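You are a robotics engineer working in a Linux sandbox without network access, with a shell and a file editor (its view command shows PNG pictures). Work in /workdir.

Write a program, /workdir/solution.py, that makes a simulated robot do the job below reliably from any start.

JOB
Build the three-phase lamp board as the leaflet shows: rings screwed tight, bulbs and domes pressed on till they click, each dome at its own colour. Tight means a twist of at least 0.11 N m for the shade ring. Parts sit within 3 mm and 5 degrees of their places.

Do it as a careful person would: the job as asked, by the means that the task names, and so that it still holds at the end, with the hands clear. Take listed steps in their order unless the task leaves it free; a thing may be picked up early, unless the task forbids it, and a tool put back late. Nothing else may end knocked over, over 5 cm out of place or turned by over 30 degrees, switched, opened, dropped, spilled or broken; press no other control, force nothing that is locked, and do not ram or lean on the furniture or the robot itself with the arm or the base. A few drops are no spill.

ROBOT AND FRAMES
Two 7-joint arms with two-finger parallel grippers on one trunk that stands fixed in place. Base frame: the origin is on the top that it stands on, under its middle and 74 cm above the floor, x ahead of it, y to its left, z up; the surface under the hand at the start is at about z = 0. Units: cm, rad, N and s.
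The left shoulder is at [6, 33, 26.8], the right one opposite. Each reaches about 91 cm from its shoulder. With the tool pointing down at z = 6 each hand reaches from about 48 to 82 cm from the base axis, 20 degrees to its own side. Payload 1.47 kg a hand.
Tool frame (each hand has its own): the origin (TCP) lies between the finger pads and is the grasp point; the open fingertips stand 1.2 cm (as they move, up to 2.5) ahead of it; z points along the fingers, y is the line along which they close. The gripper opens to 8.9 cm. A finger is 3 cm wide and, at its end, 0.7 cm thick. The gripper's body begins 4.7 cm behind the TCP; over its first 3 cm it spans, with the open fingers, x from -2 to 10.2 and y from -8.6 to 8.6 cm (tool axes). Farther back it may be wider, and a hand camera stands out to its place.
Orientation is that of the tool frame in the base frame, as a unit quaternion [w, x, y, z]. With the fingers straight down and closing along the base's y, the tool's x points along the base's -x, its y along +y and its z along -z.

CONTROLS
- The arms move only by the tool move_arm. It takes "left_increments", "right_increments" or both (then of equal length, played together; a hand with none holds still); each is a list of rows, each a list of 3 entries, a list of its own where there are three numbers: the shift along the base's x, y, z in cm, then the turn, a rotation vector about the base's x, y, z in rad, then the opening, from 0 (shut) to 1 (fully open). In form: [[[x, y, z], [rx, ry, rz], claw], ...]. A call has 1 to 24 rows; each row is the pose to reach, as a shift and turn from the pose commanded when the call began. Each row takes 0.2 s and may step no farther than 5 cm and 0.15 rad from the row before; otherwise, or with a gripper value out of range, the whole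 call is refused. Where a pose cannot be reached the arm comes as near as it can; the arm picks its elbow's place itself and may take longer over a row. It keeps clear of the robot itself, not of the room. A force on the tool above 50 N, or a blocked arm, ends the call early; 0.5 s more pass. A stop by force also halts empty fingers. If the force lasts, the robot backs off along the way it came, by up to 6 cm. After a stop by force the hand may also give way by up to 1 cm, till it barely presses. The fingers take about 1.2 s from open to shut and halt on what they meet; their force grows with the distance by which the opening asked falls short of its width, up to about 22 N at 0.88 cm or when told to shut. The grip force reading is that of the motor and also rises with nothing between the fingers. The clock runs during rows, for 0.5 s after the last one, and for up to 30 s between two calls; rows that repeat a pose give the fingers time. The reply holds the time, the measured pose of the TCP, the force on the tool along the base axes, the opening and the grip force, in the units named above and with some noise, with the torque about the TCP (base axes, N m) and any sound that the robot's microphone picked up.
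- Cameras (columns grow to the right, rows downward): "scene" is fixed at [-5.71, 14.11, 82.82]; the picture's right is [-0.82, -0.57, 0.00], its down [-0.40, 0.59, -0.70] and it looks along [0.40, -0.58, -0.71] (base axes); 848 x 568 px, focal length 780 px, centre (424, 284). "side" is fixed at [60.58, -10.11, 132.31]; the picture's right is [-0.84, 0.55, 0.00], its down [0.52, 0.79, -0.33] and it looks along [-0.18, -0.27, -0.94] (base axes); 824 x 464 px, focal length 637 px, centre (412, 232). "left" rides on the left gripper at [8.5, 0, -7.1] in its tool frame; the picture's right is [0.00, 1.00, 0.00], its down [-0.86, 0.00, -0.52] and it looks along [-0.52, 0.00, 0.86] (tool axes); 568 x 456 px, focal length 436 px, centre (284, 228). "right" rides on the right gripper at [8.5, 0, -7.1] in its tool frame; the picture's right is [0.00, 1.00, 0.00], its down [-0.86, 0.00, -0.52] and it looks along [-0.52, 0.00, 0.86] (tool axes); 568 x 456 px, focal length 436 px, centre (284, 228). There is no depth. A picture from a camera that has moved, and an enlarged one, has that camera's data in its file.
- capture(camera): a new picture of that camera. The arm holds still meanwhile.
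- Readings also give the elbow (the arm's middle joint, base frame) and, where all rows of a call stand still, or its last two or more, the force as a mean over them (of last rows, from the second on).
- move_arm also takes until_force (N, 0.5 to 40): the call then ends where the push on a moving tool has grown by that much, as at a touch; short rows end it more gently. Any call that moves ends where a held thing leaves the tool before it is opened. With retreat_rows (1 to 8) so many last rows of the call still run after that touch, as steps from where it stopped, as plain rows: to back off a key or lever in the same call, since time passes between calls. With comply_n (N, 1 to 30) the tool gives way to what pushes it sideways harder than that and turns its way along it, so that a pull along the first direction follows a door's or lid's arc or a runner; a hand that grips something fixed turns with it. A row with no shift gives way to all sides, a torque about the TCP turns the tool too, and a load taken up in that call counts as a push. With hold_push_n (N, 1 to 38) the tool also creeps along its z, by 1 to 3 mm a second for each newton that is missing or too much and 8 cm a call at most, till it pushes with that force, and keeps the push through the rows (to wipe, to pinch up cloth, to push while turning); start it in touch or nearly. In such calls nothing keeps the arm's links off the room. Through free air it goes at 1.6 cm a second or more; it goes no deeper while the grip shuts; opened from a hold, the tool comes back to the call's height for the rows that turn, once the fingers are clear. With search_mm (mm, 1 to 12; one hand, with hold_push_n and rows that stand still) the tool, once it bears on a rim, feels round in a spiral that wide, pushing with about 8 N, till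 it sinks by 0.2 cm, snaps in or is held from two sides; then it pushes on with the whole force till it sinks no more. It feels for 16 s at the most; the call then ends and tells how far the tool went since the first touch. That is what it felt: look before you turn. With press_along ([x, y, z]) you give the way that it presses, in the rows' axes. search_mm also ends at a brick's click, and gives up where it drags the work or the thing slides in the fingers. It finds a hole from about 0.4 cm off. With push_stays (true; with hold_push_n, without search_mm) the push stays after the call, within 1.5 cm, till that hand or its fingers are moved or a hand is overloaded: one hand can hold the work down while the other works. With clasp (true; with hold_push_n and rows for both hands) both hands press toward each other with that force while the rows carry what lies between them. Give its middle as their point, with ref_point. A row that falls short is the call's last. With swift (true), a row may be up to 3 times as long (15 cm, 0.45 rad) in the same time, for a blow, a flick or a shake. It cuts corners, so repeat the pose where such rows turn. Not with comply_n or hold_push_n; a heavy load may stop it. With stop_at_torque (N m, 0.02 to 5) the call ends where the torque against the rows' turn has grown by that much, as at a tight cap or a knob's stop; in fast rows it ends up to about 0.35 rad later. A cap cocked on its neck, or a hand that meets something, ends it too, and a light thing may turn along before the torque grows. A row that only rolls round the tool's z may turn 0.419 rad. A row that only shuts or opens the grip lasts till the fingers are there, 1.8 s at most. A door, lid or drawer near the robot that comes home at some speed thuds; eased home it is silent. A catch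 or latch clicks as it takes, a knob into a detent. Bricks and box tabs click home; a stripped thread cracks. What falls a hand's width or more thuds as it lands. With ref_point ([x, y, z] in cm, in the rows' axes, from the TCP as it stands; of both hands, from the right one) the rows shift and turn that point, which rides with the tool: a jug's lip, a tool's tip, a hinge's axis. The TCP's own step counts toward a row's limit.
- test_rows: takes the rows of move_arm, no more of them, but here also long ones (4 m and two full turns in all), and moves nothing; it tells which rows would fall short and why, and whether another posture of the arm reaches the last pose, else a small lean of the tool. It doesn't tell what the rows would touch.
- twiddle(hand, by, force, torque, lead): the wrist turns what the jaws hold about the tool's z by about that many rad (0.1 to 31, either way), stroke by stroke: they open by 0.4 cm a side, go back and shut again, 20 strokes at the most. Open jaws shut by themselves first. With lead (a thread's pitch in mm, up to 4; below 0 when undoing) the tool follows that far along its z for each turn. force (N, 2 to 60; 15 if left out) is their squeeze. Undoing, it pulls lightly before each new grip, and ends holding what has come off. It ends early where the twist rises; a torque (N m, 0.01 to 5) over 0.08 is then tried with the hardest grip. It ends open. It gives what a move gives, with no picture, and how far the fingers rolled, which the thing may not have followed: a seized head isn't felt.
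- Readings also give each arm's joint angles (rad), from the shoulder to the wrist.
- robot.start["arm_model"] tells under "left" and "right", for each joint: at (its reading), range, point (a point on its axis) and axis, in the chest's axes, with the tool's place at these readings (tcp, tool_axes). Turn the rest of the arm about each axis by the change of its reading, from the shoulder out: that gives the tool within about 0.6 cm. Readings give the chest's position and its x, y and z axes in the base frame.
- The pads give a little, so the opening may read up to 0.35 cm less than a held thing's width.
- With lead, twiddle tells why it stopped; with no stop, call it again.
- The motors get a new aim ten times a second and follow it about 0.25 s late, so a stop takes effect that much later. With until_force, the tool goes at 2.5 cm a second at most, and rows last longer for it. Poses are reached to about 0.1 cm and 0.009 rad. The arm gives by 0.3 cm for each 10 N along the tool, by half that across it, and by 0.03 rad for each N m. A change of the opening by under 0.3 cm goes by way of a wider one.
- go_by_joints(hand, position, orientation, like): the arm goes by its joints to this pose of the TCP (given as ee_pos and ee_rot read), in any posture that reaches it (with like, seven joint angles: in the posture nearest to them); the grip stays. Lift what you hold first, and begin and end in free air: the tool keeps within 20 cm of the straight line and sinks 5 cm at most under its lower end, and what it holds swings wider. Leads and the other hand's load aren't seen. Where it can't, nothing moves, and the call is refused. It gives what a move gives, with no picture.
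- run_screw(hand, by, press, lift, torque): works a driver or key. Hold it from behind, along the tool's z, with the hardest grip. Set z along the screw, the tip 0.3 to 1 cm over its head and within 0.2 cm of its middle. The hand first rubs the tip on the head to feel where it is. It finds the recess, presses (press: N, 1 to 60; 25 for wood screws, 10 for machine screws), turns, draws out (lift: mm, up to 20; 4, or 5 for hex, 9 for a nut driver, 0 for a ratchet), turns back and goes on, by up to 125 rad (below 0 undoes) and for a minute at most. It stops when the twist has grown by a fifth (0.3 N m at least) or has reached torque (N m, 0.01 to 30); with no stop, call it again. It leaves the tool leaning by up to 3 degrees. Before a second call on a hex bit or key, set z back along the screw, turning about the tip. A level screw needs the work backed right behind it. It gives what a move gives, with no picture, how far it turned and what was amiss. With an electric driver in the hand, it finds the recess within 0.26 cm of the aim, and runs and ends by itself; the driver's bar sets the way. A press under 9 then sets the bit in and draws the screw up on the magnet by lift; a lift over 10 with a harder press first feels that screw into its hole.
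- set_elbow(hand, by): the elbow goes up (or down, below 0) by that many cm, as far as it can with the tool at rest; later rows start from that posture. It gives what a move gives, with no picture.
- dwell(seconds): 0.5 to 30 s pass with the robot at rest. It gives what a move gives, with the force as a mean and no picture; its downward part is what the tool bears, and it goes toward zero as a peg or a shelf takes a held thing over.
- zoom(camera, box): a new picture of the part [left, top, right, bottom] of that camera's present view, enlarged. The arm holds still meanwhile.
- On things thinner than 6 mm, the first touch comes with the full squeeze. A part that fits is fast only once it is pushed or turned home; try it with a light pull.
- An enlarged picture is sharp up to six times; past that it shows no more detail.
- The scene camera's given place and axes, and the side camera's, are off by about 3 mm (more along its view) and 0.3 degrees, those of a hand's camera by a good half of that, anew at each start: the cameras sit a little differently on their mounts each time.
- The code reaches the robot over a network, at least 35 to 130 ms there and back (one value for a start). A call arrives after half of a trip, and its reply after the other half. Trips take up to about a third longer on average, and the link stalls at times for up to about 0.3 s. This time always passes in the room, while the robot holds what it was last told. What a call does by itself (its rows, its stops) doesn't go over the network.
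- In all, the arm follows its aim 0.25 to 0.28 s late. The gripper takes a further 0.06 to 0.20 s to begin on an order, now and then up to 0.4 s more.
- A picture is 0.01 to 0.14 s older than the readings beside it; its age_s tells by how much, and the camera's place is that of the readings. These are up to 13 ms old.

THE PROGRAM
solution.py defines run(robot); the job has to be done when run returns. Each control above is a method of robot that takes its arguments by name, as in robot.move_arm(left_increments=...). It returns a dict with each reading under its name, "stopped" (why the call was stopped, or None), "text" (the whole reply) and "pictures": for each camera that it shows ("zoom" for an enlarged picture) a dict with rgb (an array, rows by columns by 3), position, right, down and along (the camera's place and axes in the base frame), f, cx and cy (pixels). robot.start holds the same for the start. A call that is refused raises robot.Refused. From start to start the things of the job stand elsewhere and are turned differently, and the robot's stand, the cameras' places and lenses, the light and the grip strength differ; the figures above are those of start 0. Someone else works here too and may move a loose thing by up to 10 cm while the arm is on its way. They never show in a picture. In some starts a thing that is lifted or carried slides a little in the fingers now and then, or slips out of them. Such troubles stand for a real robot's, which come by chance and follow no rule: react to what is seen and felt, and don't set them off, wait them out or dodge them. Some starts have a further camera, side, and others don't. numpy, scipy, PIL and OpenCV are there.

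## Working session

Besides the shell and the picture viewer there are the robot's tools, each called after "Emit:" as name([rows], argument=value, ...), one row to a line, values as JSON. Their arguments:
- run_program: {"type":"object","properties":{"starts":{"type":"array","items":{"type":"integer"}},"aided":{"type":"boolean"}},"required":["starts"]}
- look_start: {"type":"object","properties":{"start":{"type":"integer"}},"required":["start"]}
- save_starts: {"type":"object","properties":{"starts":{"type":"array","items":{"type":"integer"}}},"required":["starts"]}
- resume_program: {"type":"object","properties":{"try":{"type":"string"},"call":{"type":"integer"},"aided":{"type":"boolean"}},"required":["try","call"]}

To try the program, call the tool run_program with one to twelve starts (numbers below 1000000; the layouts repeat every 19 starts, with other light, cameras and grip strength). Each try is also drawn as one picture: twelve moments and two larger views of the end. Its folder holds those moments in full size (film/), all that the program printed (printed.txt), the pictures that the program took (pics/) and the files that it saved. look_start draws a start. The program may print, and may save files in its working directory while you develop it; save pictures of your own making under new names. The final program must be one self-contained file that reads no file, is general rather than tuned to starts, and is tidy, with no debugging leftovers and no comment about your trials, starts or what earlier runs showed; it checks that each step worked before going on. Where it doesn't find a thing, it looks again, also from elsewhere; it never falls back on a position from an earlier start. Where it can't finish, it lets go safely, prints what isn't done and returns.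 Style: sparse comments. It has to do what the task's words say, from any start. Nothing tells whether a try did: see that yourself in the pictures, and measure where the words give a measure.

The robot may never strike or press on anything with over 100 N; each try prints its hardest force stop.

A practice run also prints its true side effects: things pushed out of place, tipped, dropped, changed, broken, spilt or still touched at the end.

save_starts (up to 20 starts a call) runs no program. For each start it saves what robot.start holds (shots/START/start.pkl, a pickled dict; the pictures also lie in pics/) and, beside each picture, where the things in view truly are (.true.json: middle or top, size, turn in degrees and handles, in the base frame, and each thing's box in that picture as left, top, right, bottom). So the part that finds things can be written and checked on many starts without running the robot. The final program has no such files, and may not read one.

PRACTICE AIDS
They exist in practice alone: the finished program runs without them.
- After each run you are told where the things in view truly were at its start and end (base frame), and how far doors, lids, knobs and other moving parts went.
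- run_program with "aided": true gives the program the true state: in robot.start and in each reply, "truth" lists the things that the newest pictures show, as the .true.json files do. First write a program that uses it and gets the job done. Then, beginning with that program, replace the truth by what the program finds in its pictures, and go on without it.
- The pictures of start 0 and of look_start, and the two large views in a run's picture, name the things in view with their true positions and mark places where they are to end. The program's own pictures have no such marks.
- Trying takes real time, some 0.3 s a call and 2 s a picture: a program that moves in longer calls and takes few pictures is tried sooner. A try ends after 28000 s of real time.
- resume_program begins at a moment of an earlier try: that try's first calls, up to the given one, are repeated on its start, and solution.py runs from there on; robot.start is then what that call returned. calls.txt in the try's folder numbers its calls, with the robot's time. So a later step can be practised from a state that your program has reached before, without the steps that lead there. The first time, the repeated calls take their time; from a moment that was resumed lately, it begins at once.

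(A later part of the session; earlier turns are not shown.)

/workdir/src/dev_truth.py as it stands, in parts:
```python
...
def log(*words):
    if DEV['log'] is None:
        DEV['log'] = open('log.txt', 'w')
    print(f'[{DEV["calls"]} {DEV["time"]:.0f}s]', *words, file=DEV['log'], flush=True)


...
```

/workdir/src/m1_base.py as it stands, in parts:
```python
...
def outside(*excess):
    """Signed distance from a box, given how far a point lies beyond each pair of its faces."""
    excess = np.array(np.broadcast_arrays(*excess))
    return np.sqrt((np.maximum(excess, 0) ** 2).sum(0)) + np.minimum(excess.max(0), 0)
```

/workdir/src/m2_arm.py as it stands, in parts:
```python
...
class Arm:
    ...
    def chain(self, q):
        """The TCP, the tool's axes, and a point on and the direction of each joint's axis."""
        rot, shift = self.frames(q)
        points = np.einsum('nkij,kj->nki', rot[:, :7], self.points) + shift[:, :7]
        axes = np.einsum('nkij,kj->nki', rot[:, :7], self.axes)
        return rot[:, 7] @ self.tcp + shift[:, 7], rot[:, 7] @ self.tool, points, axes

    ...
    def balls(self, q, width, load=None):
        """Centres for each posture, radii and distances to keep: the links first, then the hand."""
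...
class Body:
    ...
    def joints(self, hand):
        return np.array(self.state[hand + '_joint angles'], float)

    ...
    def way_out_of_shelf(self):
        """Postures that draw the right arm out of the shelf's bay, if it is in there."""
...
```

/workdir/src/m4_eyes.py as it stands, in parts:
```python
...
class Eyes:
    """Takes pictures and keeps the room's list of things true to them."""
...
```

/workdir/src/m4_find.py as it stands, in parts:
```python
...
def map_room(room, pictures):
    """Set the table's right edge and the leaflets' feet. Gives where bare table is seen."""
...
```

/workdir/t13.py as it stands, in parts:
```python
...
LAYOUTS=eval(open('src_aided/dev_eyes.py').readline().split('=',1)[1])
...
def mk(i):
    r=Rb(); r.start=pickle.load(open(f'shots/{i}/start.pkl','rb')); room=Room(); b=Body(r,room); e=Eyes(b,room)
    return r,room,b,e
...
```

```bash
cd /workdir && cat > t29.py <<'EOF'
from t13 import *
r,room,b,e=mk(12); map_room(room,e.first_pictures); print(np.round(room.leaflets,1).tolist())
print(open('/workdir/runs/025_start12/log.txt').read().split('\n')[2])
def true_gap(room,b,q,E,X):
    c,rad,keep,link=b.arms['right'].balls(np.array(q),8.89); x,y,z=np.moveaxis(c,-1,0); past=x-X; before=y-E+2.5
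    g=np.min([outside(past,before,z-40.8),outside(past,np.abs(before+1)-1,72-z),outside(past,before,74.5-z),outside(past+10,np.abs(before+17.5)-6.25,z-47.2),outside(np.abs(past+2)-2,np.abs(before+2)-2)],0)
    return (g-rad).min(1)
for i in range(99):
  for skip in ('','side'):
    r,room,b,e=mk(i); r.start['pictures'].pop(skip,None); e=Eyes(b,room); map_room(room,e.first_pictures); t0=time.time()
    path=b.way_out_of_shelf()
    if path:
        E=LAYOUTS[i%19][1]
        print(i,skip,room.right_edge,E,len(path),round(time.time()-t0,1),'gap',true_gap(room,b,[b.joints('right')]+path,E,30).round(1),'tcp',b.arms['right'].chain(np.array(path))[0][[0,len(path)//2,-1]].round().tolist(),path[-1])
EOF
python3 t29.py
```

```text
[[-48.5, -0.2, 52.8], [-48.0, -44.8, 57.8], [-45.5, -43.8, 55.3], [23.0, 36.8, 52.3], [36.0, 39.8, 45.8], [39.0, 70.2, 44.0]]
[14 18s]   room -47.75 72.05 [[-43.5, -0.2, 53.0], [-48.0, -44.8, 58.8], [-45.5, -43.8, 56.6], [-44.5, -42.8, 54.3], [23.2, 36.8, 52.3], [36.0, 39.8, 45.8], [39.0, 70.2, 44.0]]
1  -41.5 -42 18 0.1 gap [0.6 0.8 0.9 0.9 0.8 0.8 0.8 0.9 1.1 1.  1.3 1.6 2.  2.8 3.5 3.6 4.3 4.6 5. ] tcp [[38.0, -24.0, 37.0], [10.0, -12.0, 47.0], [3.0, -19.0, 52.0]] [ 0.1  -0.52  0.63  1.66  0.36  2.87 -2.79]
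1 side -41.5 -42 18 0.1 gap [0.6 0.8 0.9 0.9 0.8 0.8 0.8 0.9 1.1 1.  1.3 1.6 2.  2.8 3.5 3.6 4.3 4.6 5. ] tcp [[38.0, -24.0, 37.0], [10.0, -12.0, 47.0], [3.0, -19.0, 52.0]] [ 0.1  -0.52  0.63  1.66  0.36  2.87 -2.79]
2  -47.5 -47 16 0.2 gap [0.8 1.3 1.  1.2 1.2 1.1 1.  1.  1.  1.3 2.  2.4 3.2 4.1 4.9 5.7 6.6] tcp [[33.0, -29.0, 36.0], [9.0, -20.0, 50.0], [4.0, -25.0, 52.0]] [ 0.44 -0.66  0.37  1.71  0.08  2.72 -2.56]
2 side -47.5 -47 16 0.1 gap [0.8 1.3 1.  1.2 1.2 1.1 1.  1.  1.  1.3 2.  2.4 3.2 4.1 4.9 5.7 6.6] tcp [[33.0, -29.0, 36.0], [9.0, -20.0, 50.0], [4.0, -25.0, 52.0]] [ 0.44 -0.66  0.37  1.71  0.08  2.72 -2.56]
5  -41.5 -42 21 0.2 gap [0.7 0.  0.2 0.5 0.9 0.7 0.8 0.7 0.9 0.6 0.9 0.8 1.3 1.5 1.8 2.6 3.  3.4 3.9 4.3 5.  5. ] tcp [[42.0, -22.0, 32.0], [15.0, -8.0, 46.0], [3.0, -19.0, 52.0]] [ 0.07 -0.56  0.61  1.62  0.33  2.83 -2.48]
5 side -41.5 -42 21 0.2 gap [0.7 0.  0.2 0.5 0.9 0.7 0.8 0.7 0.9 0.6 0.9 0.8 1.3 1.5 1.8 2.6 3.  3.4 3.9 4.3 5.  5. ] tcp [[42.0, -22.0, 32.0], [15.0, -8.0, 46.0], [3.0, -19.0, 52.0]] [ 0.07 -0.56  0.61  1.62  0.33  2.83 -2.48]
6  -41.75 -42 18 0.1 gap [0.4 0.4 0.4 0.8 0.7 0.7 0.7 0.7 0.8 0.9 0.8 1.4 1.6 2.1 2.5 2.9 3.2 4.  4.9] tcp [[39.0, -25.0, 31.0], [17.0, -11.0, 45.0], [6.0, -19.0, 51.0]] [ 0.1  -0.75  0.66  1.6   0.02  2.58 -2.71]
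6 side -41.75 -42 18 0.1 gap [0.4 0.4 0.4 0.8 0.7 0.7 0.7 0.7 0.8 0.9 0.8 1.4 1.6 2.1 2.5 2.9 3.2 4.  4.9] tcp [[39.0, -25.0, 31.0], [17.0, -11.0, 45.0], [6.0, -19.0, 51.0]] [ 0.1  -0.75  0.66  1.6   0.02  2.58 -2.71]
8  -46.75 -47 16 0.1 gap [1.3 2.  2.1 2.1 1.8 2.  2.2 2.  2.2 1.8 2.2 2.1 2.7 3.5 4.  4.6 5.3] tcp [[34.0, -27.0, 34.0], [11.0, -16.0, 47.0], [4.0, -25.0, 52.0]] [ 0.83 -0.49  0.29  1.72  0.11  2.81 -2.47]
8 side -46.75 -47 16 0.1 gap [1.3 2.  2.1 2.1 1.8 2.  2.2 2.  2.2 1.8 2.2 2.1 2.7 3.5 4.  4.6 5.3] tcp [[34.0, -27.0, 34.0], [11.0, -16.0, 47.0], [4.0, -25.0, 52.0]] [ 0.83 -0.49  0.29  1.72  0.11  2.81 -2.47]
9  -51.5 -52 16 0.1 gap [3.2 2.3 2.4 2.2 2.1 2.4 2.7 2.7 2.8 2.5 2.7 3.1 4.2 5.2 6.4 7.2 8.1] tcp [[34.0, -28.0, 35.0], [9.0, -22.0, 50.0], [5.0, -29.0, 52.0]] [ 0.82 -0.67  0.18  1.78  0.03  2.77 -2.56]
9 side -50.75 -52 17 0.1 gap [3.2 3.2 2.4 2.5 2.2 2.6 2.7 3.2 2.6 2.8 3.  3.  3.4 4.9 6.3 7.  7.6 8.8] tcp [[36.0, -29.0, 33.0], [13.0, -21.0, 49.0], [5.0, -28.0, 51.0]] [ 0.71 -0.7   0.28  1.77 -0.04  2.72 -2.5 ]
10  -47.75 -47 17 0.1 gap [0.5 0.5 1.  0.9 1.  1.  0.8 0.8 0.5 0.8 1.4 1.8 2.2 3.1 4.5 4.9 5.4 5.9] tcp [[35.0, -31.0, 34.0], [13.0, -18.0, 49.0], [5.0, -25.0, 51.0]] [ 0.5  -0.69  0.43  1.7  -0.04  2.67 -2.61]
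10 side -47.75 -47 17 0.1 gap [0.5 0.5 1.  0.9 1.  1.  0.8 0.8 0.5 0.8 1.4 1.8 2.2 3.1 4.5 4.9 5.4 5.9] tcp [[35.0, -31.0, 34.0], [13.0, -18.0, 49.0], [5.0, -25.0, 51.0]] [ 0.5  -0.69  0.43  1.7  -0.04  2.67 -2.61]
11  -46.75 -47 16 0.1 gap [2.  2.1 1.7 1.7 1.9 1.6 2.  2.1 2.  2.3 2.4 2.4 2.7 3.6 4.4 5.  5.7] tcp [[37.0, -27.0, 35.0], [11.0, -16.0, 47.0], [4.0, -25.0, 52.0]] [ 0.71 -0.51  0.35  1.71  0.11  2.81 -2.53]
11 side -46.5 -47 16 0.1 gap [2.  2.3 2.4 2.1 2.  2.1 2.3 2.5 2.2 2.2 2.4 2.5 2.9 3.9 4.2 4.9 5.7] tcp [[36.0, -26.0, 36.0], [11.0, -16.0, 48.0], [4.0, -25.0, 52.0]] [ 0.75 -0.49  0.35  1.72  0.09  2.81 -2.44]
12  -47.75 -47 14 0.1 gap [1.3 1.1 1.2 1.2 0.8 1.1 1.3 1.3 1.4 1.4 1.4 1.8 2.8 3.7 4.4] tcp [[31.0, -19.0, 37.0], [12.0, -18.0, 48.0], [5.0, -26.0, 52.0]] [ 0.89 -0.54  0.34  1.73 -0.04  2.77 -2.38]
12 side -46.75 -47 15 0.1 gap [1.3 1.6 2.3 2.2 2.1 1.9 2.3 1.9 1.9 2.5 2.5 2.4 2.9 3.3 4.1 4.6] tcp [[33.0, -20.0, 36.0], [13.0, -15.0, 47.0], [6.0, -25.0, 52.0]] [ 0.89 -0.52  0.36  1.7  -0.08  2.75 -2.24]
13  -41.75 -42 19 0.1 gap [0.8 0.8 0.5 0.6 0.7 0.7 0.7 0.7 0.8 0.8 1.  1.2 1.6 2.  2.5 3.2 3.6 4.4 5.  5. ] tcp [[40.0, -24.0, 31.0], [16.0, -9.0, 45.0], [5.0, -19.0, 51.0]] [ 0.09 -0.68  0.64  1.6   0.12  2.67 -2.71]
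13 side -41.25 -42 20 0.1 gap [0.8 0.6 0.7 0.8 1.  1.  1.  1.1 1.  1.  1.4 1.4 2.  2.4 3.1 3.6 3.7 4.1 4.5 4.3 4.8] tcp [[39.0, -24.0, 33.0], [13.0, -11.0, 48.0], [4.0, -19.0, 52.0]] [ 0.15 -0.52  0.68  1.57  0.19  2.79 -2.57]
14  -42.0 -42 21 0.2 gap [ 0.3  0.3 -0.2  0.2  0.5  0.5  0.6  0.6  0.4  0.4  0.6  0.6  0.7  1.1  1.5  1.9  2.5  3.1  3.8  4.2  4.5  4.8] tcp [[40.0, -23.0, 30.0], [14.0, -8.0, 46.0], [3.0, -19.0, 52.0]] [ 0.14 -0.53  0.6   1.65  0.35  2.84 -2.64]
14 side -41.75 -42 22 0.2 gap [0.3 0.2 0.3 0.4 0.7 0.7 0.7 0.6 0.7 0.7 0.9 1.  1.3 1.7 2.2 2.6 3.4 3.7 4.5 4.6 4.5 4.9 5. ] tcp [[41.0, -23.0, 32.0], [12.0, -11.0, 47.0], [3.0, -19.0, 53.0]] [ 0.1  -0.51  0.59  1.65  0.42  2.88 -2.46]
16  -41.75 -42 20 0.1 gap [0.6 0.6 0.7 0.7 0.7 0.7 0.9 0.8 1.  1.1 1.8 2.1 2.5 2.4 3.1 3.4 4.1 4.7 5.  5.  5. ] tcp [[38.0, -24.0, 31.0], [15.0, -12.0, 50.0], [4.0, -19.0, 51.0]] [ 0.07 -0.65  0.62  1.61  0.2   2.73 -2.69]
16 side -41.75 -42 20 0.2 gap [0.6 0.6 0.7 0.7 0.7 0.7 0.9 0.8 1.  1.1 1.8 2.1 2.5 2.4 3.1 3.4 4.1 4.7 5.  5.  5. ] tcp [[38.0, -24.0, 31.0], [15.0, -12.0, 50.0], [4.0, -19.0, 51.0]] [ 0.07 -0.65  0.62  1.61  0.2   2.73 -2.69]
18  -46.5 -47 22 0.2 gap [2.2 2.2 2.2 2.3 2.6 2.4 2.4 2.3 2.1 2.4 1.8 2.1 2.2 2.3 2.1 2.  2.7 3.  4.2 5.  5.5 6.  6.5] tcp [[44.0, -33.0, 26.0], [17.0, -12.0, 46.0], [4.0, -24.0, 52.0]] [ 0.52 -0.57  0.4   1.7   0.13  2.78 -2.63]
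18 side -46.25 -47 23 0.2 gap [2.2 2.2 2.4 2.6 3.  2.8 2.7 2.6 2.4 2.7 2.1 2.4 2.5 2.6 2.4 2.2 3.1 3.2 3.8 4.6 5.4 5.9 6.4 7. ] tcp [[44.0, -33.0, 26.0], [19.0, -11.0, 47.0], [4.0, -23.0, 52.0]] [ 0.45 -0.59  0.41  1.7   0.16  2.77 -2.81]
19 side -58.0 -77 18 0.1 gap [ 0.   0.   2.7  1.1  0.4  0.   0.2  0.6  0.7  1.1  4.2  5.7  9.2 10.   9.5 12.2 14.9 18.7 22.9] tcp [[19.0, -71.0, 36.0], [22.0, -78.0, 52.0], [16.0, -53.0, 63.0]] [-1.25 -1.32 -0.19  2.35  0.65  1.02  1.84]
20  -41.75 -42 20 0.1 gap [0.7 0.6 0.5 0.7 0.7 0.8 0.7 0.9 0.9 1.  1.2 1.5 2.1 2.4 2.7 3.8 4.2 4.5 4.8 4.5 4.6] tcp [[40.0, -24.0, 34.0], [12.0, -13.0, 48.0], [3.0, -20.0, 52.0]] [ 0.19 -0.48  0.63  1.64  0.3   2.85 -2.75]
20 side -41.75 -42 20 0.2 gap [0.7 0.6 0.5 0.7 0.7 0.8 0.7 0.9 0.9 1.  1.2 1.5 2.1 2.4 2.7 3.8 4.2 4.5 4.8 4.5 4.6] tcp [[40.0, -24.0, 34.0], [12.0, -13.0, 48.0], [3.0, -20.0, 52.0]] [ 0.19 -0.48  0.63  1.64  0.3   2.85 -2.75]
24  -41.5 -42 22 0.2 gap [0.4 0.2 0.4 0.5 0.8 0.9 0.8 0.8 0.9 0.9 1.  1.3 1.6 1.8 2.2 2.7 3.  3.9 4.4 4.3 4.7 5.  5. ] tcp [[41.0, -23.0, 30.0], [16.0, -9.0, 46.0], [4.0, -18.0, 52.0]] [-0.   -0.64  0.56  1.61  0.34  2.76 -2.59]
24 side -41.5 -42 22 0.2 gap [0.4 0.2 0.4 0.5 0.8 0.9 0.8 0.8 0.9 0.9 1.  1.3 1.6 1.8 2.2 2.7 3.  3.9 4.4 4.3 4.7 5.  5. ] tcp [[41.0, -23.0, 30.0], [16.0, -9.0, 46.0], [4.0, -18.0, 52.0]] [-0.   -0.64  0.56  1.61  0.34  2.76 -2.59]
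25  -41.5 -42 21 0.2 gap [0.7 0.7 0.2 0.5 0.7 1.  0.9 1.  0.8 1.  0.8 0.8 1.  1.4 1.7 2.  2.7 3.2 3.9 4.2 4.4 4.8] tcp [[42.0, -25.0, 31.0], [15.0, -7.0, 46.0], [4.0, -19.0, 52.0]] [ 0.15 -0.49  0.65  1.6   0.28  2.85 -2.55]
25 side -41.25 -42 22 0.2 gap [0.7 0.5 0.4 0.6 1.  1.2 1.  1.  0.9 1.1 1.1 1.  1.3 1.5 1.7 2.5 3.  3.4 4.2 4.6 4.5 4.9 5. ] tcp [[43.0, -26.0, 33.0], [12.0, -9.0, 47.0], [2.0, -19.0, 53.0]] [ 0.13 -0.44  0.64  1.69  0.47  2.95 -2.63]
26  -46.75 -47 23 0.2 gap [2.2 2.2 1.9 2.  2.5 2.5 2.1 2.  1.8 2.2 1.5 1.9 1.9 1.9 1.9 1.8 2.5 2.7 3.7 4.1 4.9 5.7 6.3 6.6] tcp [[44.0, -32.0, 26.0], [20.0, -12.0, 46.0], [5.0, -24.0, 51.0]] [ 0.42 -0.69  0.48  1.69 -0.03  2.66 -2.71]
26 side -46.75 -47 23 0.2 gap [2.2 2.2 1.9 2.  2.5 2.5 2.1 2.  1.8 2.2 1.5 1.9 1.9 1.9 1.9 1.8 2.5 2.7 3.7 4.1 4.9 5.7 6.3 6.6] tcp [[44.0, -32.0, 26.0], [20.0, -12.0, 46.0], [5.0, -24.0, 51.0]] [ 0.42 -0.69  0.48  1.69 -0.03  2.66 -2.71]
27  -46.75 -47 16 0.1 gap [1.8 1.9 2.  1.9 2.  1.7 2.1 2.2 2.1 1.9 2.1 2.3 2.7 3.5 4.6 5.  5.4] tcp [[36.0, -27.0, 35.0], [11.0, -16.0, 47.0], [5.0, -25.0, 52.0]] [ 0.73 -0.53  0.37  1.71  0.01  2.79 -2.55]
27 side -46.75 -47 16 0.1 gap [1.8 1.9 2.  1.9 2.  1.7 2.1 2.2 2.1 1.9 2.1 2.3 2.7 3.5 4.6 5.  5.4] tcp [[36.0, -27.0, 35.0], [11.0, -16.0, 47.0], [5.0, -25.0, 52.0]] [ 0.73 -0.53  0.37  1.71  0.01  2.79 -2.55]
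29  -47.75 -47 17 0.1 gap [0.9 1.1 1.1 1.3 1.1 1.  0.7 0.7 1.1 0.9 0.9 0.8 1.3 1.6 2.  3.  3.9 4.4] tcp [[39.0, -26.0, 34.0], [14.0, -13.0, 47.0], [6.0, -26.0, 52.0]] [ 0.83 -0.57  0.36  1.73 -0.09  2.73 -2.45]
29 side -47.0 -47 19 0.1 gap [0.9 0.9 1.5 1.7 1.7 1.7 1.9 1.8 1.7 1.7 1.8 1.6 1.7 1.9 2.3 2.6 3.5 4.7 5.5 6. ] tcp [[38.0, -26.0, 33.0], [13.0, -13.0, 46.0], [4.0, -25.0, 52.0]] [ 0.6  -0.56  0.37  1.72  0.1   2.81 -2.4 ]
30  -46.75 -47 17 0.1 gap [1.4 2.1 1.7 1.8 1.8 1.9 1.7 1.9 1.9 1.9 1.9 2.1 2.6 2.8 3.5 4.3 4.9 5.4] tcp [[35.0, -28.0, 33.0], [13.0, -16.0, 47.0], [5.0, -25.0, 52.0]] [ 0.68 -0.56  0.43  1.7  -0.04  2.73 -2.43]
30 side -46.75 -47 17 0.1 gap [1.4 2.1 1.7 1.8 1.8 1.9 1.7 1.9 1.9 1.9 1.9 2.1 2.6 2.8 3.5 4.3 4.9 5.4] tcp [[35.0, -28.0, 33.0], [13.0, -16.0, 47.0], [5.0, -25.0, 52.0]] [ 0.68 -0.56  0.43  1.7  -0.04  2.73 -2.43]
31  -41.0 -47 23 0.2 gap [ 1.9  2.7  4.2  5.1  5.2  6.   6.2  6.1  6.5  6.4  6.5  6.2  6.5  6.7  6.8  7.5  7.8  8.4  8.9  9.   9.9 10.  10.  10. ] tcp [[41.0, -23.0, 30.0], [20.0, -11.0, 45.0], [4.0, -18.0, 51.0]] [ 0.01 -0.61  0.63  1.61  0.33  2.78 -2.4 ]
31 side -41.0 -47 23 0.2 gap [ 1.9  2.7  4.2  5.1  5.2  6.   6.2  6.1  6.5  6.4  6.5  6.2  6.5  6.7  6.8  7.5  7.8  8.4  8.9  9.   9.9 10.  10.  10. ] tcp [[41.0, -23.0, 30.0], [20.0, -11.0, 45.0], [4.0, -18.0, 51.0]] [ 0.01 -0.61  0.63  1.61  0.33  2.78 -2.4 ]
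32  -41.75 -42 16 0.1 gap [1.4 1.4 2.  1.3 1.1 0.9 1.2 1.1 1.1 1.1 1.4 1.4 1.5 1.5 1.6 2.  2.2] tcp [[40.0, -19.0, 29.0], [12.0, -2.0, 41.0], [5.0, -18.0, 51.0]] [ 1.11 -0.3   0.21  1.57  0.19  2.67 -2.66]
32 side -41.75 -42 16 0.1 gap [1.4 1.4 2.  1.3 1.1 0.9 1.2 1.1 1.1 1.1 1.4 1.4 1.5 1.5 1.6 2.  2.2] tcp [[40.0, -19.0, 29.0], [12.0, -2.0, 41.0], [5.0, -18.0, 51.0]] [ 1.11 -0.3   0.21  1.57  0.19  2.67 -2.66]
33  -41.75 -42 18 0.1 gap [0.3 0.3 0.5 0.8 1.  1.1 1.4 1.6 1.9 2.2 2.4 2.7 2.7 3.1 3.8 4.9 4.9 5.  5. ] tcp [[33.0, -20.0, 35.0], [9.0, -15.0, 50.0], [3.0, -18.0, 52.0]] [-0.02 -0.67  0.53  1.65  0.42  2.77 -2.46]
33 side -41.75 -42 18 0.1 gap [0.3 0.3 0.5 0.8 1.  1.1 1.4 1.6 1.9 2.2 2.4 2.7 2.7 3.1 3.8 4.9 4.9 5.  5. ] tcp [[33.0, -20.0, 35.0], [9.0, -15.0, 50.0], [3.0, -18.0, 52.0]] [-0.02 -0.67  0.53  1.65  0.42  2.77 -2.46]
34  -56.5 -57 44 0.3 gap [-2.7 -1.8 -0.2 -0.3 -0.   1.8  1.3  1.6  2.   2.2  2.6  2.3  2.6  2.6  2.4  2.6  2.4  2.5  2.5  2.7  2.7  2.6  2.7  2.6  2.7  2.5  2.7  2.6  2.4  2.8  2.7  3.9  4.8
  4.4  4.7  4.8  5.   4.5  3.6  3.   2.6  2.   2.6  4.5  5.3] tcp [[25.0, -81.0, 44.0], [35.0, -70.0, 54.0], [14.0, -36.0, 56.0]] [-2.32 -0.66 -0.    2.    0.84  3.    1.92]
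34 side -55.75 -57 37 0.3 gap [-2.7 -0.6 -0.3 -0.1  1.6  1.2  1.5  1.6  2.1  1.9  2.   2.   2.   1.9  2.   1.7  1.8  1.9  2.   2.1  2.1  2.1  2.5  2.4  2.5  3.3  4.1  5.   4.9  4.4  3.4  2.4  2.2
  1.8  2.7  3.4  4.1  6.2] tcp [[25.0, -82.0, 43.0], [33.0, -71.0, 56.0], [14.0, -35.0, 57.0]] [-2.28 -0.68 -0.08  2.04  0.97  3.    1.51]
40  -47.0 -47 16 0.1 gap [1.3 1.3 1.6 1.7 1.8 1.7 1.9 2.  1.8 2.  1.8 2.  2.5 3.6 4.9 5.1 5.5] tcp [[35.0, -30.0, 36.0], [11.0, -17.0, 47.0], [4.0, -25.0, 52.0]] [ 0.71 -0.54  0.37  1.72  0.06  2.79 -2.59]
40 side -46.75 -47 16 0.1 gap [1.3 1.3 2.  2.1 1.9 1.8 1.8 1.9 2.2 2.1 2.2 2.4 2.6 3.5 4.5 5.1 5.6] tcp [[35.0, -30.0, 36.0], [11.0, -17.0, 47.0], [4.0, -25.0, 52.0]] [ 0.75 -0.5   0.33  1.73  0.1   2.83 -2.56]
43  -42.75 -42 22 0.2 gap [ 0.5 -0.5 -0.3 -0.2  0.1 -0.  -0.1 -0.2  0.  -0.1  0.1  0.2  0.7  1.   1.3  1.7  1.8  2.6  3.1  3.5  4.3  4.8  5. ] tcp [[41.0, -23.0, 32.0], [13.0, -10.0, 48.0], [3.0, -19.0, 52.0]] [ 0.1  -0.6   0.52  1.65  0.37  2.79 -2.66]
43 side -42.75 -42 22 0.2 gap [ 0.5 -0.5 -0.3 -0.2  0.1 -0.  -0.1 -0.2  0.  -0.1  0.1  0.2  0.7  1.   1.3  1.7  1.8  2.6  3.1  3.5  4.3  4.8  5. ] tcp [[41.0, -23.0, 32.0], [13.0, -10.0, 48.0], [3.0, -19.0, 52.0]] [ 0.1  -0.6   0.52  1.65  0.37  2.79 -2.66]
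44  -41.75 -42 20 0.1 gap [0.6 0.8 0.7 0.9 0.8 0.8 0.9 0.8 1.  1.  1.4 1.7 2.1 2.3 2.9 3.  3.7 4.3 4.6 4.9 5. ] tcp [[40.0, -25.0, 31.0], [16.0, -12.0, 49.0], [5.0, -19.0, 51.0]] [ 0.04 -0.7   0.61  1.59  0.16  2.67 -2.64]
44 side -41.75 -42 20 0.1 gap [0.6 0.8 0.7 0.9 0.8 0.8 0.9 0.8 1.  1.  1.4 1.7 2.1 2.3 2.9 3.  3.7 4.3 4.6 4.9 5. ] tcp [[40.0, -25.0, 31.0], [16.0, -12.0, 49.0], [5.0, -19.0, 51.0]] [ 0.04 -0.7   0.61  1.59  0.16  2.67 -2.64]
46  -46.75 -47 19 0.1 gap [1.7 1.8 1.9 1.8 1.9 2.  1.8 1.8 2.2 2.  2.  1.5 1.8 2.3 2.6 3.3 4.6 4.8 5.7 6. ] tcp [[39.0, -25.0, 32.0], [15.0, -14.0, 48.0], [4.0, -25.0, 52.0]] [ 0.57 -0.58  0.42  1.7   0.04  2.76 -2.4 ]
46 side -46.75 -47 19 0.1 gap [1.7 1.8 1.9 1.8 1.9 2.  1.8 1.8 2.2 2.  2.  1.5 1.8 2.3 2.6 3.3 4.6 4.8 5.7 6. ] tcp [[39.0, -25.0, 32.0], [15.0, -14.0, 48.0], [4.0, -25.0, 52.0]] [ 0.57 -0.58  0.42  1.7   0.04  2.76 -2.4 ]
48  -46.5 -47 16 0.1 gap [1.6 1.6 2.  2.2 2.3 2.2 2.4 2.5 2.4 2.3 2.4 2.4 2.7 3.3 4.2 4.7 5.3] tcp [[36.0, -29.0, 35.0], [11.0, -16.0, 46.0], [5.0, -25.0, 52.0]] [ 0.85 -0.48  0.32  1.7   0.06  2.81 -2.49]
48 side -46.5 -47 16 0.1 gap [1.6 1.6 2.  2.2 2.3 2.2 2.4 2.5 2.4 2.3 2.4 2.4 2.7 3.3 4.2 4.7 5.3] tcp [[36.0, -29.0, 35.0], [11.0, -16.0, 46.0], [5.0, -25.0, 52.0]] [ 0.85 -0.48  0.32  1.7   0.06  2.81 -2.49]
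50  -46.5 -47 20 0.1 gap [2.1 2.  2.2 2.3 2.2 2.1 2.1 1.9 2.3 2.2 2.3 2.1 2.1 2.2 2.3 3.2 4.1 5.1 5.8 6.3 6.6] tcp [[40.0, -25.0, 30.0], [14.0, -14.0, 47.0], [4.0, -24.0, 52.0]] [ 0.51 -0.57  0.39  1.7   0.13  2.8  -2.41]
50 side -46.5 -47 20 0.2 gap [2.1 2.  2.2 2.3 2.2 2.1 2.1 1.9 2.3 2.2 2.3 2.1 2.1 2.2 2.3 3.2 4.1 5.1 5.8 6.3 6.6] tcp [[40.0, -25.0, 30.0], [14.0, -14.0, 47.0], [4.0, -24.0, 52.0]] [ 0.51 -0.57  0.39  1.7   0.13  2.8  -2.41]
51  -42.25 -42 17 0.1 gap [0.4 0.4 0.3 0.4 0.5 0.7 0.7 1.2 1.5 1.8 2.1 2.3 2.6 3.3 3.2 3.6 4.  4.5] tcp [[32.0, -17.0, 37.0], [9.0, -15.0, 50.0], [3.0, -20.0, 52.0]] [ 0.19 -0.51  0.6   1.63  0.28  2.83 -2.67]
51 side -42.25 -42 17 0.1 gap [0.4 0.4 0.3 0.4 0.5 0.7 0.7 1.2 1.5 1.8 2.1 2.3 2.6 3.3 3.2 3.6 4.  4.5] tcp [[32.0, -17.0, 37.0], [9.0, -15.0, 50.0], [3.0, -20.0, 52.0]] [ 0.19 -0.51  0.6   1.63  0.28  2.83 -2.67]
52  -42.0 -42 22 0.2 gap [ 1.   1.  -0.3  0.   0.3  0.6  0.6  0.6  0.5  0.6  0.5  0.4  0.7  1.1  1.2  1.7  2.2  2.4  3.1  3.4  3.7  4.   4.2] tcp [[41.0, -21.0, 27.0], [15.0, -8.0, 46.0], [4.0, -19.0, 52.0]] [ 0.22 -0.52  0.63  1.58  0.21  2.79 -2.42]
52 side -41.5 -42 23 0.2 gap [1.  0.1 0.2 0.6 1.  0.8 0.9 0.7 0.9 0.9 0.8 0.9 1.3 1.6 1.8 2.4 2.9 3.2 3.4 3.3 3.9 3.9 4.1 4.6] tcp [[41.0, -21.0, 31.0], [14.0, -8.0, 47.0], [3.0, -20.0, 53.0]] [ 0.22 -0.42  0.64  1.66  0.37  2.91 -2.52]
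54  -41.75 -42 16 0.1 gap [0.2 0.4 0.6 0.9 1.1 1.1 1.6 1.7 1.9 2.3 2.8 3.  3.2 4.1 4.3 5.  5. ] tcp [[33.0, -21.0, 36.0], [11.0, -15.0, 51.0], [5.0, -19.0, 51.0]] [ 0.03 -0.74  0.57  1.6   0.18  2.64 -2.65]
54 side -41.75 -42 16 0.1 gap [0.2 0.4 0.6 0.9 1.1 1.1 1.6 1.7 1.9 2.3 2.8 3.  3.2 4.1 4.3 5.  5. ] tcp [[33.0, -21.0, 36.0], [11.0, -15.0, 51.0], [5.0, -19.0, 51.0]] [ 0.03 -0.74  0.57  1.6   0.18  2.64 -2.65]
55  -47.0 -47 51 0.3 gap [0.8 0.8 2.1 2.  1.7 2.2 2.6 2.2 2.3 2.7 2.6 2.8 3.  2.7 2.6 2.6 2.4 2.4 2.5 2.4 2.5 2.5 2.5 2.5 2.5 2.5 2.6 2.6 2.5 2.6 2.7 2.7 2.7 2.6 2.6 2.6 2.6 2.6 2.6 2.6 2.6 2.7
 2.7 2.7 2.7 2.7 2.7 2.7 2.7 2.7 2.7 2.7] tcp [[32.0, -77.0, 41.0], [35.0, -50.0, 52.0], [34.0, -50.0, 55.0]] [-1.65  0.38  0.84  1.29  1.01  2.51  2.95]
55 side -45.5 -47 51 0.3 gap [0.8 0.8 2.6 1.8 2.3 2.4 2.3 2.1 2.6 2.5 2.2 2.1 2.  2.1 2.1 2.3 1.8 1.6 1.8 1.6 1.3 1.4 1.5 1.2 1.3 1.2 1.2 1.1 1.1 1.1 1.1 1.1 1.1 1.1 1.1 1.1 1.1 1.1 1.1 1.1 1.1 1.1
 1.1 1.1 1.1 1.1 1.1 1.1 1.1 1.1 1.1 1.1] tcp [[32.0, -77.0, 41.0], [34.0, -48.0, 55.0], [34.0, -48.0, 55.0]] [-1.72  0.34  0.93  1.37  1.03  2.5   2.92]
58  -42.0 -42 19 0.2 gap [0.6 0.1 0.3 0.3 0.5 0.5 0.3 0.3 0.4 0.5 0.7 0.7 1.  1.6 2.  2.6 3.  3.7 4.3 4.2] tcp [[39.0, -22.0, 36.0], [12.0, -10.0, 46.0], [3.0, -20.0, 53.0]] [ 0.26 -0.45  0.61  1.63  0.31  2.89 -2.69]
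58 side -41.75 -42 19 0.1 gap [0.6 0.6 0.  0.3 0.6 0.6 0.7 0.6 0.7 0.8 0.8 0.7 0.9 1.1 1.7 2.3 2.8 3.6 3.9 4.4] tcp [[40.0, -23.0, 32.0], [14.0, -8.0, 45.0], [4.0, -20.0, 52.0]] [ 0.22 -0.47  0.65  1.61  0.24  2.85 -2.56]
60  -47.25 -47 16 0.1 gap [2.2 1.4 1.5 1.5 1.4 1.4 1.6 1.4 1.6 1.3 1.6 1.6 2.2 3.2 4.  4.6 5.4] tcp [[36.0, -26.0, 35.0], [12.0, -16.0, 48.0], [6.0, -25.0, 51.0]] [ 0.6  -0.63  0.48  1.73 -0.15  2.7  -2.59]
60 side -47.0 -47 17 0.1 gap [2.2 2.2 1.9 1.6 1.6 1.6 1.8 1.8 1.9 1.8 1.6 1.8 2.  2.4 4.  4.7 5.2 5.9] tcp [[37.0, -28.0, 32.0], [15.0, -15.0, 47.0], [5.0, -25.0, 52.0]] [ 0.57 -0.61  0.45  1.7  -0.03  2.73 -2.56]
62  -41.5 -42 17 0.1 gap [1.4 1.9 2.6 1.9 1.4 1.5 1.6 1.4 1.7 1.5 1.8 1.5 1.9 1.7 1.6 2.  2.  2.5] tcp [[41.0, -18.0, 26.0], [11.0, 2.0, 40.0], [5.0, -17.0, 52.0]] [ 1.3  -0.27  0.11  1.5   0.17  2.66 -2.65]
62 side -41.5 -42 17 0.1 gap [1.4 1.9 2.6 1.9 1.4 1.5 1.6 1.4 1.7 1.5 1.8 1.5 1.9 1.7 1.6 2.  2.  2.5] tcp [[41.0, -18.0, 26.0], [11.0, 2.0, 40.0], [5.0, -17.0, 52.0]] [ 1.3  -0.27  0.11  1.5   0.17  2.66 -2.65]
63  -41.5 -42 20 0.1 gap [0.5 0.5 0.8 0.9 0.8 0.8 0.7 0.9 0.9 1.2 1.5 1.8 2.2 2.7 3.3 3.4 3.3 4.1 4.6 4.8 5. ] tcp [[38.0, -26.0, 33.0], [13.0, -13.0, 49.0], [3.0, -19.0, 52.0]] [ 0.1  -0.53  0.63  1.6   0.31  2.84 -2.78]
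63 side -41.5 -42 20 0.1 gap [0.5 0.5 0.8 0.9 0.8 0.8 0.7 0.9 0.9 1.2 1.5 1.8 2.2 2.7 3.3 3.4 3.3 4.1 4.6 4.8 5. ] tcp [[38.0, -26.0, 33.0], [13.0, -13.0, 49.0], [3.0, -19.0, 52.0]] [ 0.1  -0.53  0.63  1.6   0.31  2.84 -2.78]
64  -46.75 -47 17 0.1 gap [1.7 1.9 1.7 1.8 1.8 1.5 1.8 1.9 1.9 2.1 2.1 2.4 2.7 3.4 4.7 5.  5.3 6. ] tcp [[36.0, -28.0, 34.0], [13.0, -16.0, 47.0], [5.0, -25.0, 52.0]] [ 0.59 -0.57  0.41  1.71  0.04  2.77 -2.44]
64 side -46.75 -47 17 0.1 gap [1.7 1.9 1.7 1.8 1.8 1.5 1.8 1.9 1.9 2.1 2.1 2.4 2.7 3.4 4.7 5.  5.3 6. ] tcp [[36.0, -28.0, 34.0], [13.0, -16.0, 47.0], [5.0, -25.0, 52.0]] [ 0.59 -0.57  0.41  1.71  0.04  2.77 -2.44]
67  -47.0 -47 17 0.1 gap [2.4 2.  1.7 1.6 1.6 1.5 1.8 1.5 1.7 1.6 1.6 1.6 2.4 3.2 4.  4.6 5.6 6.2] tcp [[37.0, -25.0, 33.0], [14.0, -15.0, 46.0], [5.0, -25.0, 51.0]] [ 0.48 -0.67  0.47  1.71 -0.07  2.67 -2.54]
67 side -46.75 -47 17 0.1 gap [2.4 2.  2.  2.  1.9 1.9 2.1 2.1 1.8 1.8 2.1 1.7 2.5 3.2 3.9 4.6 5.3 6. ] tcp [[36.0, -26.0, 33.0], [14.0, -15.0, 48.0], [5.0, -25.0, 52.0]] [ 0.54 -0.62  0.46  1.7  -0.07  2.72 -2.56]
68  -46.75 -47 21 0.2 gap [0.2 0.9 2.1 2.2 2.  1.9 1.7 1.7 1.9 1.7 1.9 1.6 1.7 1.8 2.3 2.8 3.6 4.1 4.8 5.7 6.  6.4] tcp [[41.0, -31.0, 28.0], [16.0, -13.0, 47.0], [5.0, -24.0, 51.0]] [ 0.46 -0.66  0.46  1.69 -0.03  2.68 -2.61]
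68 side -46.75 -47 21 0.2 gap [0.2 0.9 2.1 2.2 2.  1.9 1.7 1.7 1.9 1.7 1.9 1.6 1.7 1.8 2.3 2.8 3.6 4.1 4.8 5.7 6.  6.4] tcp [[41.0, -31.0, 28.0], [16.0, -13.0, 47.0], [5.0, -24.0, 51.0]] [ 0.46 -0.66  0.46  1.69 -0.03  2.68 -2.61]
69  -47.0 -47 20 0.1 gap [2.5 2.5 1.7 1.7 1.8 1.9 1.7 1.9 1.8 1.6 1.8 1.4 1.5 1.6 2.1 2.4 3.  4.1 5.  5.6 6.1] tcp [[40.0, -24.0, 30.0], [15.0, -14.0, 49.0], [5.0, -25.0, 52.0]] [ 0.58 -0.57  0.39  1.71  0.04  2.78 -2.38]
69 side -46.75 -47 19 0.1 gap [2.5 2.5 1.9 1.9 1.8 1.8 2.  2.1 2.  2.1 2.1 2.  2.  2.2 2.2 2.8 3.4 4.2 4.9 5.5] tcp [[40.0, -25.0, 30.0], [16.0, -12.0, 46.0], [5.0, -25.0, 52.0]] [ 0.69 -0.55  0.41  1.69 -0.03  2.75 -2.38]
70  -42.25 -42 18 0.1 gap [0.5 0.6 0.4 0.4 0.5 0.5 0.6 0.7 0.9 1.2 1.5 1.9 2.3 2.9 3.7 4.1 4.6 4.8 5. ] tcp [[38.0, -25.0, 35.0], [12.0, -14.0, 49.0], [3.0, -19.0, 52.0]] [ 0.1  -0.59  0.57  1.63  0.33  2.79 -2.65]
70 side -42.25 -42 18 0.1 gap [0.5 0.6 0.4 0.4 0.5 0.5 0.6 0.7 0.9 1.2 1.5 1.9 2.3 2.9 3.7 4.1 4.6 4.8 5. ] tcp [[38.0, -25.0, 35.0], [12.0, -14.0, 49.0], [3.0, -19.0, 52.0]] [ 0.1  -0.59  0.57  1.63  0.33  2.79 -2.65]
71  -42.0 -42 18 0.1 gap [0.6 0.7 0.8 1.1 1.2 1.3 1.7 1.8 2.  2.  2.3 2.3 2.5 2.5 3.7 4.1 4.8 5.  5. ] tcp [[33.0, -21.0, 27.0], [14.0, -13.0, 51.0], [6.0, -18.0, 51.0]] [ 0.02 -0.83  0.54  1.63  0.19  2.53 -2.63]
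71 side -42.0 -42 18 0.1 gap [0.6 0.7 0.8 1.1 1.2 1.3 1.7 1.8 2.  2.  2.3 2.3 2.5 2.5 3.7 4.1 4.8 5.  5. ] tcp [[33.0, -21.0, 27.0], [14.0, -13.0, 51.0], [6.0, -18.0, 51.0]] [ 0.02 -0.83  0.54  1.63  0.19  2.53 -2.63]
72 side -41.0 -57 2 0.0 gap [ 8.8 10.4 17.1] tcp [[42.0, -43.0, 32.0], [45.0, -36.0, 33.0], [45.0, -36.0, 33.0]] [-0.99 -0.49  0.74  2.09  0.29  1.37  2.56]
73  -41.5 -42 17 0.1 gap [0.3 0.7 0.8 1.  1.1 1.  1.3 1.4 1.7 2.1 2.7 3.1 3.2 4.1 4.3 4.4 4.9 5. ] tcp [[33.0, -19.0, 36.0], [11.0, -14.0, 49.0], [4.0, -19.0, 52.0]] [ 0.12 -0.55  0.64  1.61  0.27  2.8  -2.57]
73 side -41.5 -42 17 0.1 gap [0.3 0.7 0.8 1.  1.1 1.  1.3 1.4 1.7 2.1 2.7 3.1 3.2 4.1 4.3 4.4 4.9 5. ] tcp [[33.0, -19.0, 36.0], [11.0, -14.0, 49.0], [4.0, -19.0, 52.0]] [ 0.12 -0.55  0.64  1.61  0.27  2.8  -2.57]
74  -46.75 -47 17 0.1 gap [1.2 1.9 1.8 2.  2.1 2.2 1.8 1.7 1.9 1.9 2.2 2.3 2.5 2.6 3.2 3.9 4.8 5.2] tcp [[40.0, -31.0, 36.0], [13.0, -13.0, 46.0], [5.0, -25.0, 52.0]] [ 0.81 -0.51  0.34  1.71  0.03  2.8  -2.57]
74 side -46.75 -47 17 0.1 gap [1.2 1.9 1.8 2.  2.1 2.2 1.8 1.7 1.9 1.9 2.2 2.3 2.5 2.6 3.2 3.9 4.8 5.2] tcp [[40.0, -31.0, 36.0], [13.0, -13.0, 46.0], [5.0, -25.0, 52.0]] [ 0.81 -0.51  0.34  1.71  0.03  2.8  -2.57]
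75  -46.5 -47 25 0.2 gap [-1.4 -0.5  0.5  1.7  2.3  2.   2.7  2.7  2.9  3.   2.3  2.   2.3  1.9  1.9  2.2  2.1  2.1  2.3  2.   2.4  2.9  4.   4.7  5.1  5.7] tcp [[50.0, -37.0, 26.0], [27.0, -12.0, 47.0], [4.0, -25.0, 52.0]] [ 0.7  -0.52  0.36  1.68  0.09  2.8  -2.92]
75 side -45.25 -47 25 0.2 gap [-1.4 -1.3 -0.2  0.7  1.9  3.   3.   3.3  4.2  3.6  3.4  3.4  3.3  3.3  3.1  3.   3.3  3.3  3.5  3.2  3.6  3.9  4.3  4.8  5.4  6.2] tcp [[50.0, -35.0, 26.0], [27.0, -12.0, 42.0], [5.0, -24.0, 53.0]] [ 0.76 -0.45  0.39  1.67  0.06  2.82 -2.82]
77  -42.5 -42 20 0.1 gap [0.5 0.3 0.2 0.3 0.3 0.1 0.3 0.4 0.5 0.5 1.  1.3 1.7 1.9 2.2 3.  3.2 3.5 4.  4.3 4.7] tcp [[39.0, -24.0, 33.0], [14.0, -14.0, 49.0], [4.0, -20.0, 52.0]] [ 0.13 -0.59  0.57  1.63  0.25  2.78 -2.7 ]
77 side -42.5 -42 20 0.1 gap [0.5 0.3 0.2 0.3 0.3 0.1 0.3 0.4 0.5 0.5 1.  1.3 1.7 1.9 2.2 3.  3.2 3.5 4.  4.3 4.7] tcp [[39.0, -24.0, 33.0], [14.0, -14.0, 49.0], [4.0, -20.0, 52.0]] [ 0.13 -0.59  0.57  1.63  0.25  2.78 -2.7 ]
81  -42.0 -42 21 0.1 gap [0.7 0.7 0.5 0.7 0.6 0.5 0.4 0.7 0.8 1.1 1.3 1.8 2.1 2.2 2.8 3.4 3.8 5.  5.  5.  5.  5. ] tcp [[39.0, -25.0, 30.0], [16.0, -12.0, 50.0], [4.0, -19.0, 51.0]] [ 0.02 -0.67  0.55  1.62  0.32  2.75 -2.63]
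81 side -41.75 -42 19 0.1 gap [0.7 0.7 0.5 0.6 0.7 0.8 0.8 1.  1.  1.2 1.4 1.9 2.1 2.2 2.7 3.  3.4 4.2 5.  5. ] tcp [[39.0, -24.0, 30.0], [19.0, -11.0, 47.0], [6.0, -19.0, 51.0]] [ 0.06 -0.75  0.63  1.59  0.06  2.61 -2.67]
82  -42.25 -42 22 0.2 gap [ 0.4 -0.2  0.1  0.2  0.5  0.3  0.3  0.4  0.3  0.3  0.7  0.7  1.3  1.5  1.8  2.3  2.9  3.5  4.2  4.1  4.6  5.   5. ] tcp [[40.0, -23.0, 31.0], [14.0, -11.0, 48.0], [3.0, -19.0, 52.0]] [ 0.04 -0.62  0.52  1.67  0.41  2.8  -2.68]
82 side -42.25 -42 22 0.2 gap [ 0.4 -0.2  0.1  0.2  0.5  0.3  0.3  0.4  0.3  0.3  0.7  0.7  1.3  1.5  1.8  2.3  2.9  3.5  4.2  4.1  4.6  5.   5. ] tcp [[40.0, -23.0, 31.0], [14.0, -11.0, 48.0], [3.0, -19.0, 52.0]] [ 0.04 -0.62  0.52  1.67  0.41  2.8  -2.68]
86  -47.0 -47 22 0.2 gap [1.3 1.3 2.3 2.  1.7 2.1 2.2 1.9 2.  2.1 1.9 1.7 1.8 2.  1.9 2.  1.9 2.2 2.3 3.1 3.8 4.3 5. ] tcp [[47.0, -35.0, 28.0], [19.0, -11.0, 46.0], [5.0, -25.0, 52.0]] [ 0.83 -0.51  0.33  1.71  0.03  2.8  -2.93]
86 side -46.5 -47 21 0.2 gap [1.3 1.8 1.9 2.2 2.2 2.8 2.5 2.2 2.4 2.5 2.3 2.3 2.5 2.2 2.2 2.2 2.4 2.4 2.9 3.8 4.4 5. ] tcp [[48.0, -34.0, 29.0], [23.0, -11.0, 46.0], [5.0, -25.0, 52.0]] [ 0.79 -0.54  0.42  1.7  -0.08  2.76 -2.89]
87  -46.75 -47 15 0.1 gap [1.5 1.8 2.  1.8 2.  1.8 2.1 2.2 1.8 2.4 2.4 2.4 2.8 3.7 4.6 5.2] tcp [[34.0, -20.0, 36.0], [12.0, -15.0, 47.0], [5.0, -25.0, 52.0]] [ 0.83 -0.5   0.34  1.72  0.02  2.79 -2.34]
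87 side -46.75 -47 15 0.1 gap [1.5 1.8 2.  1.8 2.  1.8 2.1 2.2 1.8 2.4 2.4 2.4 2.8 3.7 4.6 5.2] tcp [[34.0, -20.0, 36.0], [12.0, -15.0, 47.0], [5.0, -25.0, 52.0]] [ 0.83 -0.5   0.34  1.72  0.02  2.79 -2.34]
89  -41.75 -42 16 0.1 gap [0.5 0.7 0.7 0.8 0.8 0.7 1.  1.2 1.2 1.6 2.1 2.7 3.  3.7 4.3 5.  5. ] tcp [[33.0, -17.0, 37.0], [11.0, -14.0, 49.0], [3.0, -18.0, 52.0]] [ 0.03 -0.62  0.56  1.63  0.38  2.8  -2.57]
89 side -41.75 -42 16 0.1 gap [0.5 0.7 0.7 0.8 0.8 0.7 1.  1.2 1.2 1.6 2.1 2.7 3.  3.7 4.3 5.  5. ] tcp [[33.0, -17.0, 37.0], [11.0, -14.0, 49.0], [3.0, -18.0, 52.0]] [ 0.03 -0.62  0.56  1.63  0.38  2.8  -2.57]
90  -41.5 -42 21 0.2 gap [0.7 0.1 0.5 0.6 0.8 0.8 0.9 0.8 0.8 0.8 1.1 1.  1.5 1.8 2.2 2.9 3.4 3.6 3.9 3.8 4.4 4.8] tcp [[40.0, -23.0, 32.0], [14.0, -9.0, 47.0], [3.0, -19.0, 52.0]] [ 0.16 -0.49  0.66  1.63  0.29  2.86 -2.58]
90 side -41.5 -42 21 0.2 gap [0.7 0.1 0.5 0.6 0.8 0.8 0.9 0.8 0.8 0.8 1.1 1.  1.5 1.8 2.2 2.9 3.4 3.6 3.9 3.8 4.4 4.8] tcp [[40.0, -23.0, 32.0], [14.0, -9.0, 47.0], [3.0, -19.0, 52.0]] [ 0.16 -0.49  0.66  1.63  0.29  2.86 -2.58]
93  -46.75 -47 16 0.1 gap [3.  1.9 1.8 1.9 1.9 2.  1.9 2.1 2.  2.  2.1 1.9 2.6 3.3 4.4 4.8 5.5] tcp [[37.0, -26.0, 37.0], [11.0, -15.0, 47.0], [4.0, -25.0, 52.0]] [ 0.76 -0.51  0.33  1.71  0.09  2.8  -2.54]
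93 side -46.75 -47 16 0.1 gap [3.  1.9 1.8 1.9 1.9 2.  1.9 2.1 2.  2.  2.1 1.9 2.6 3.3 4.4 4.8 5.5] tcp [[37.0, -26.0, 37.0], [11.0, -15.0, 47.0], [4.0, -25.0, 52.0]] [ 0.76 -0.51  0.33  1.71  0.09  2.8  -2.54]
94  -46.5 -47 16 0.1 gap [1.9 2.1 2.4 2.3 2.4 1.9 2.4 2.5 2.4 2.7 2.4 2.5 2.9 3.5 4.5 5.1 5.8] tcp [[36.0, -28.0, 36.0], [10.0, -15.0, 46.0], [3.0, -25.0, 52.0]] [ 0.77 -0.47  0.27  1.75  0.24  2.86 -2.66]
94 side -46.5 -47 16 0.1 gap [1.9 2.1 2.4 2.3 2.4 1.9 2.4 2.5 2.4 2.7 2.4 2.5 2.9 3.5 4.5 5.1 5.8] tcp [[36.0, -28.0, 36.0], [10.0, -15.0, 46.0], [3.0, -25.0, 52.0]] [ 0.77 -0.47  0.27  1.75  0.24  2.86 -2.66]
95 side -47.0 -77 2 0.0 gap [18.4 24.3 31.8] tcp [[39.0, -49.0, 36.0], [42.0, -43.0, 39.0], [42.0, -43.0, 39.0]] [-0.81 -0.51  0.43  2.05  0.16  1.41  2.4 ]
96  -41.75 -42 17 0.1 gap [0.5 0.5 0.7 0.8 1.  1.1 1.1 1.1 1.2 1.5 2.  2.3 2.8 3.  4.1 4.3 4.6 5. ] tcp [[36.0, -29.0, 36.0], [15.0, -12.0, 48.0], [5.0, -19.0, 51.0]] [ 0.05 -0.72  0.6   1.6   0.16  2.64 -2.8 ]
96 side -41.75 -42 17 0.1 gap [0.5 0.5 0.7 0.8 1.  1.1 1.1 1.1 1.2 1.5 2.  2.3 2.8 3.  4.1 4.3 4.6 5. ] tcp [[36.0, -29.0, 36.0], [15.0, -12.0, 48.0], [5.0, -19.0, 51.0]] [ 0.05 -0.72  0.6   1.6   0.16  2.64 -2.8 ]
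```

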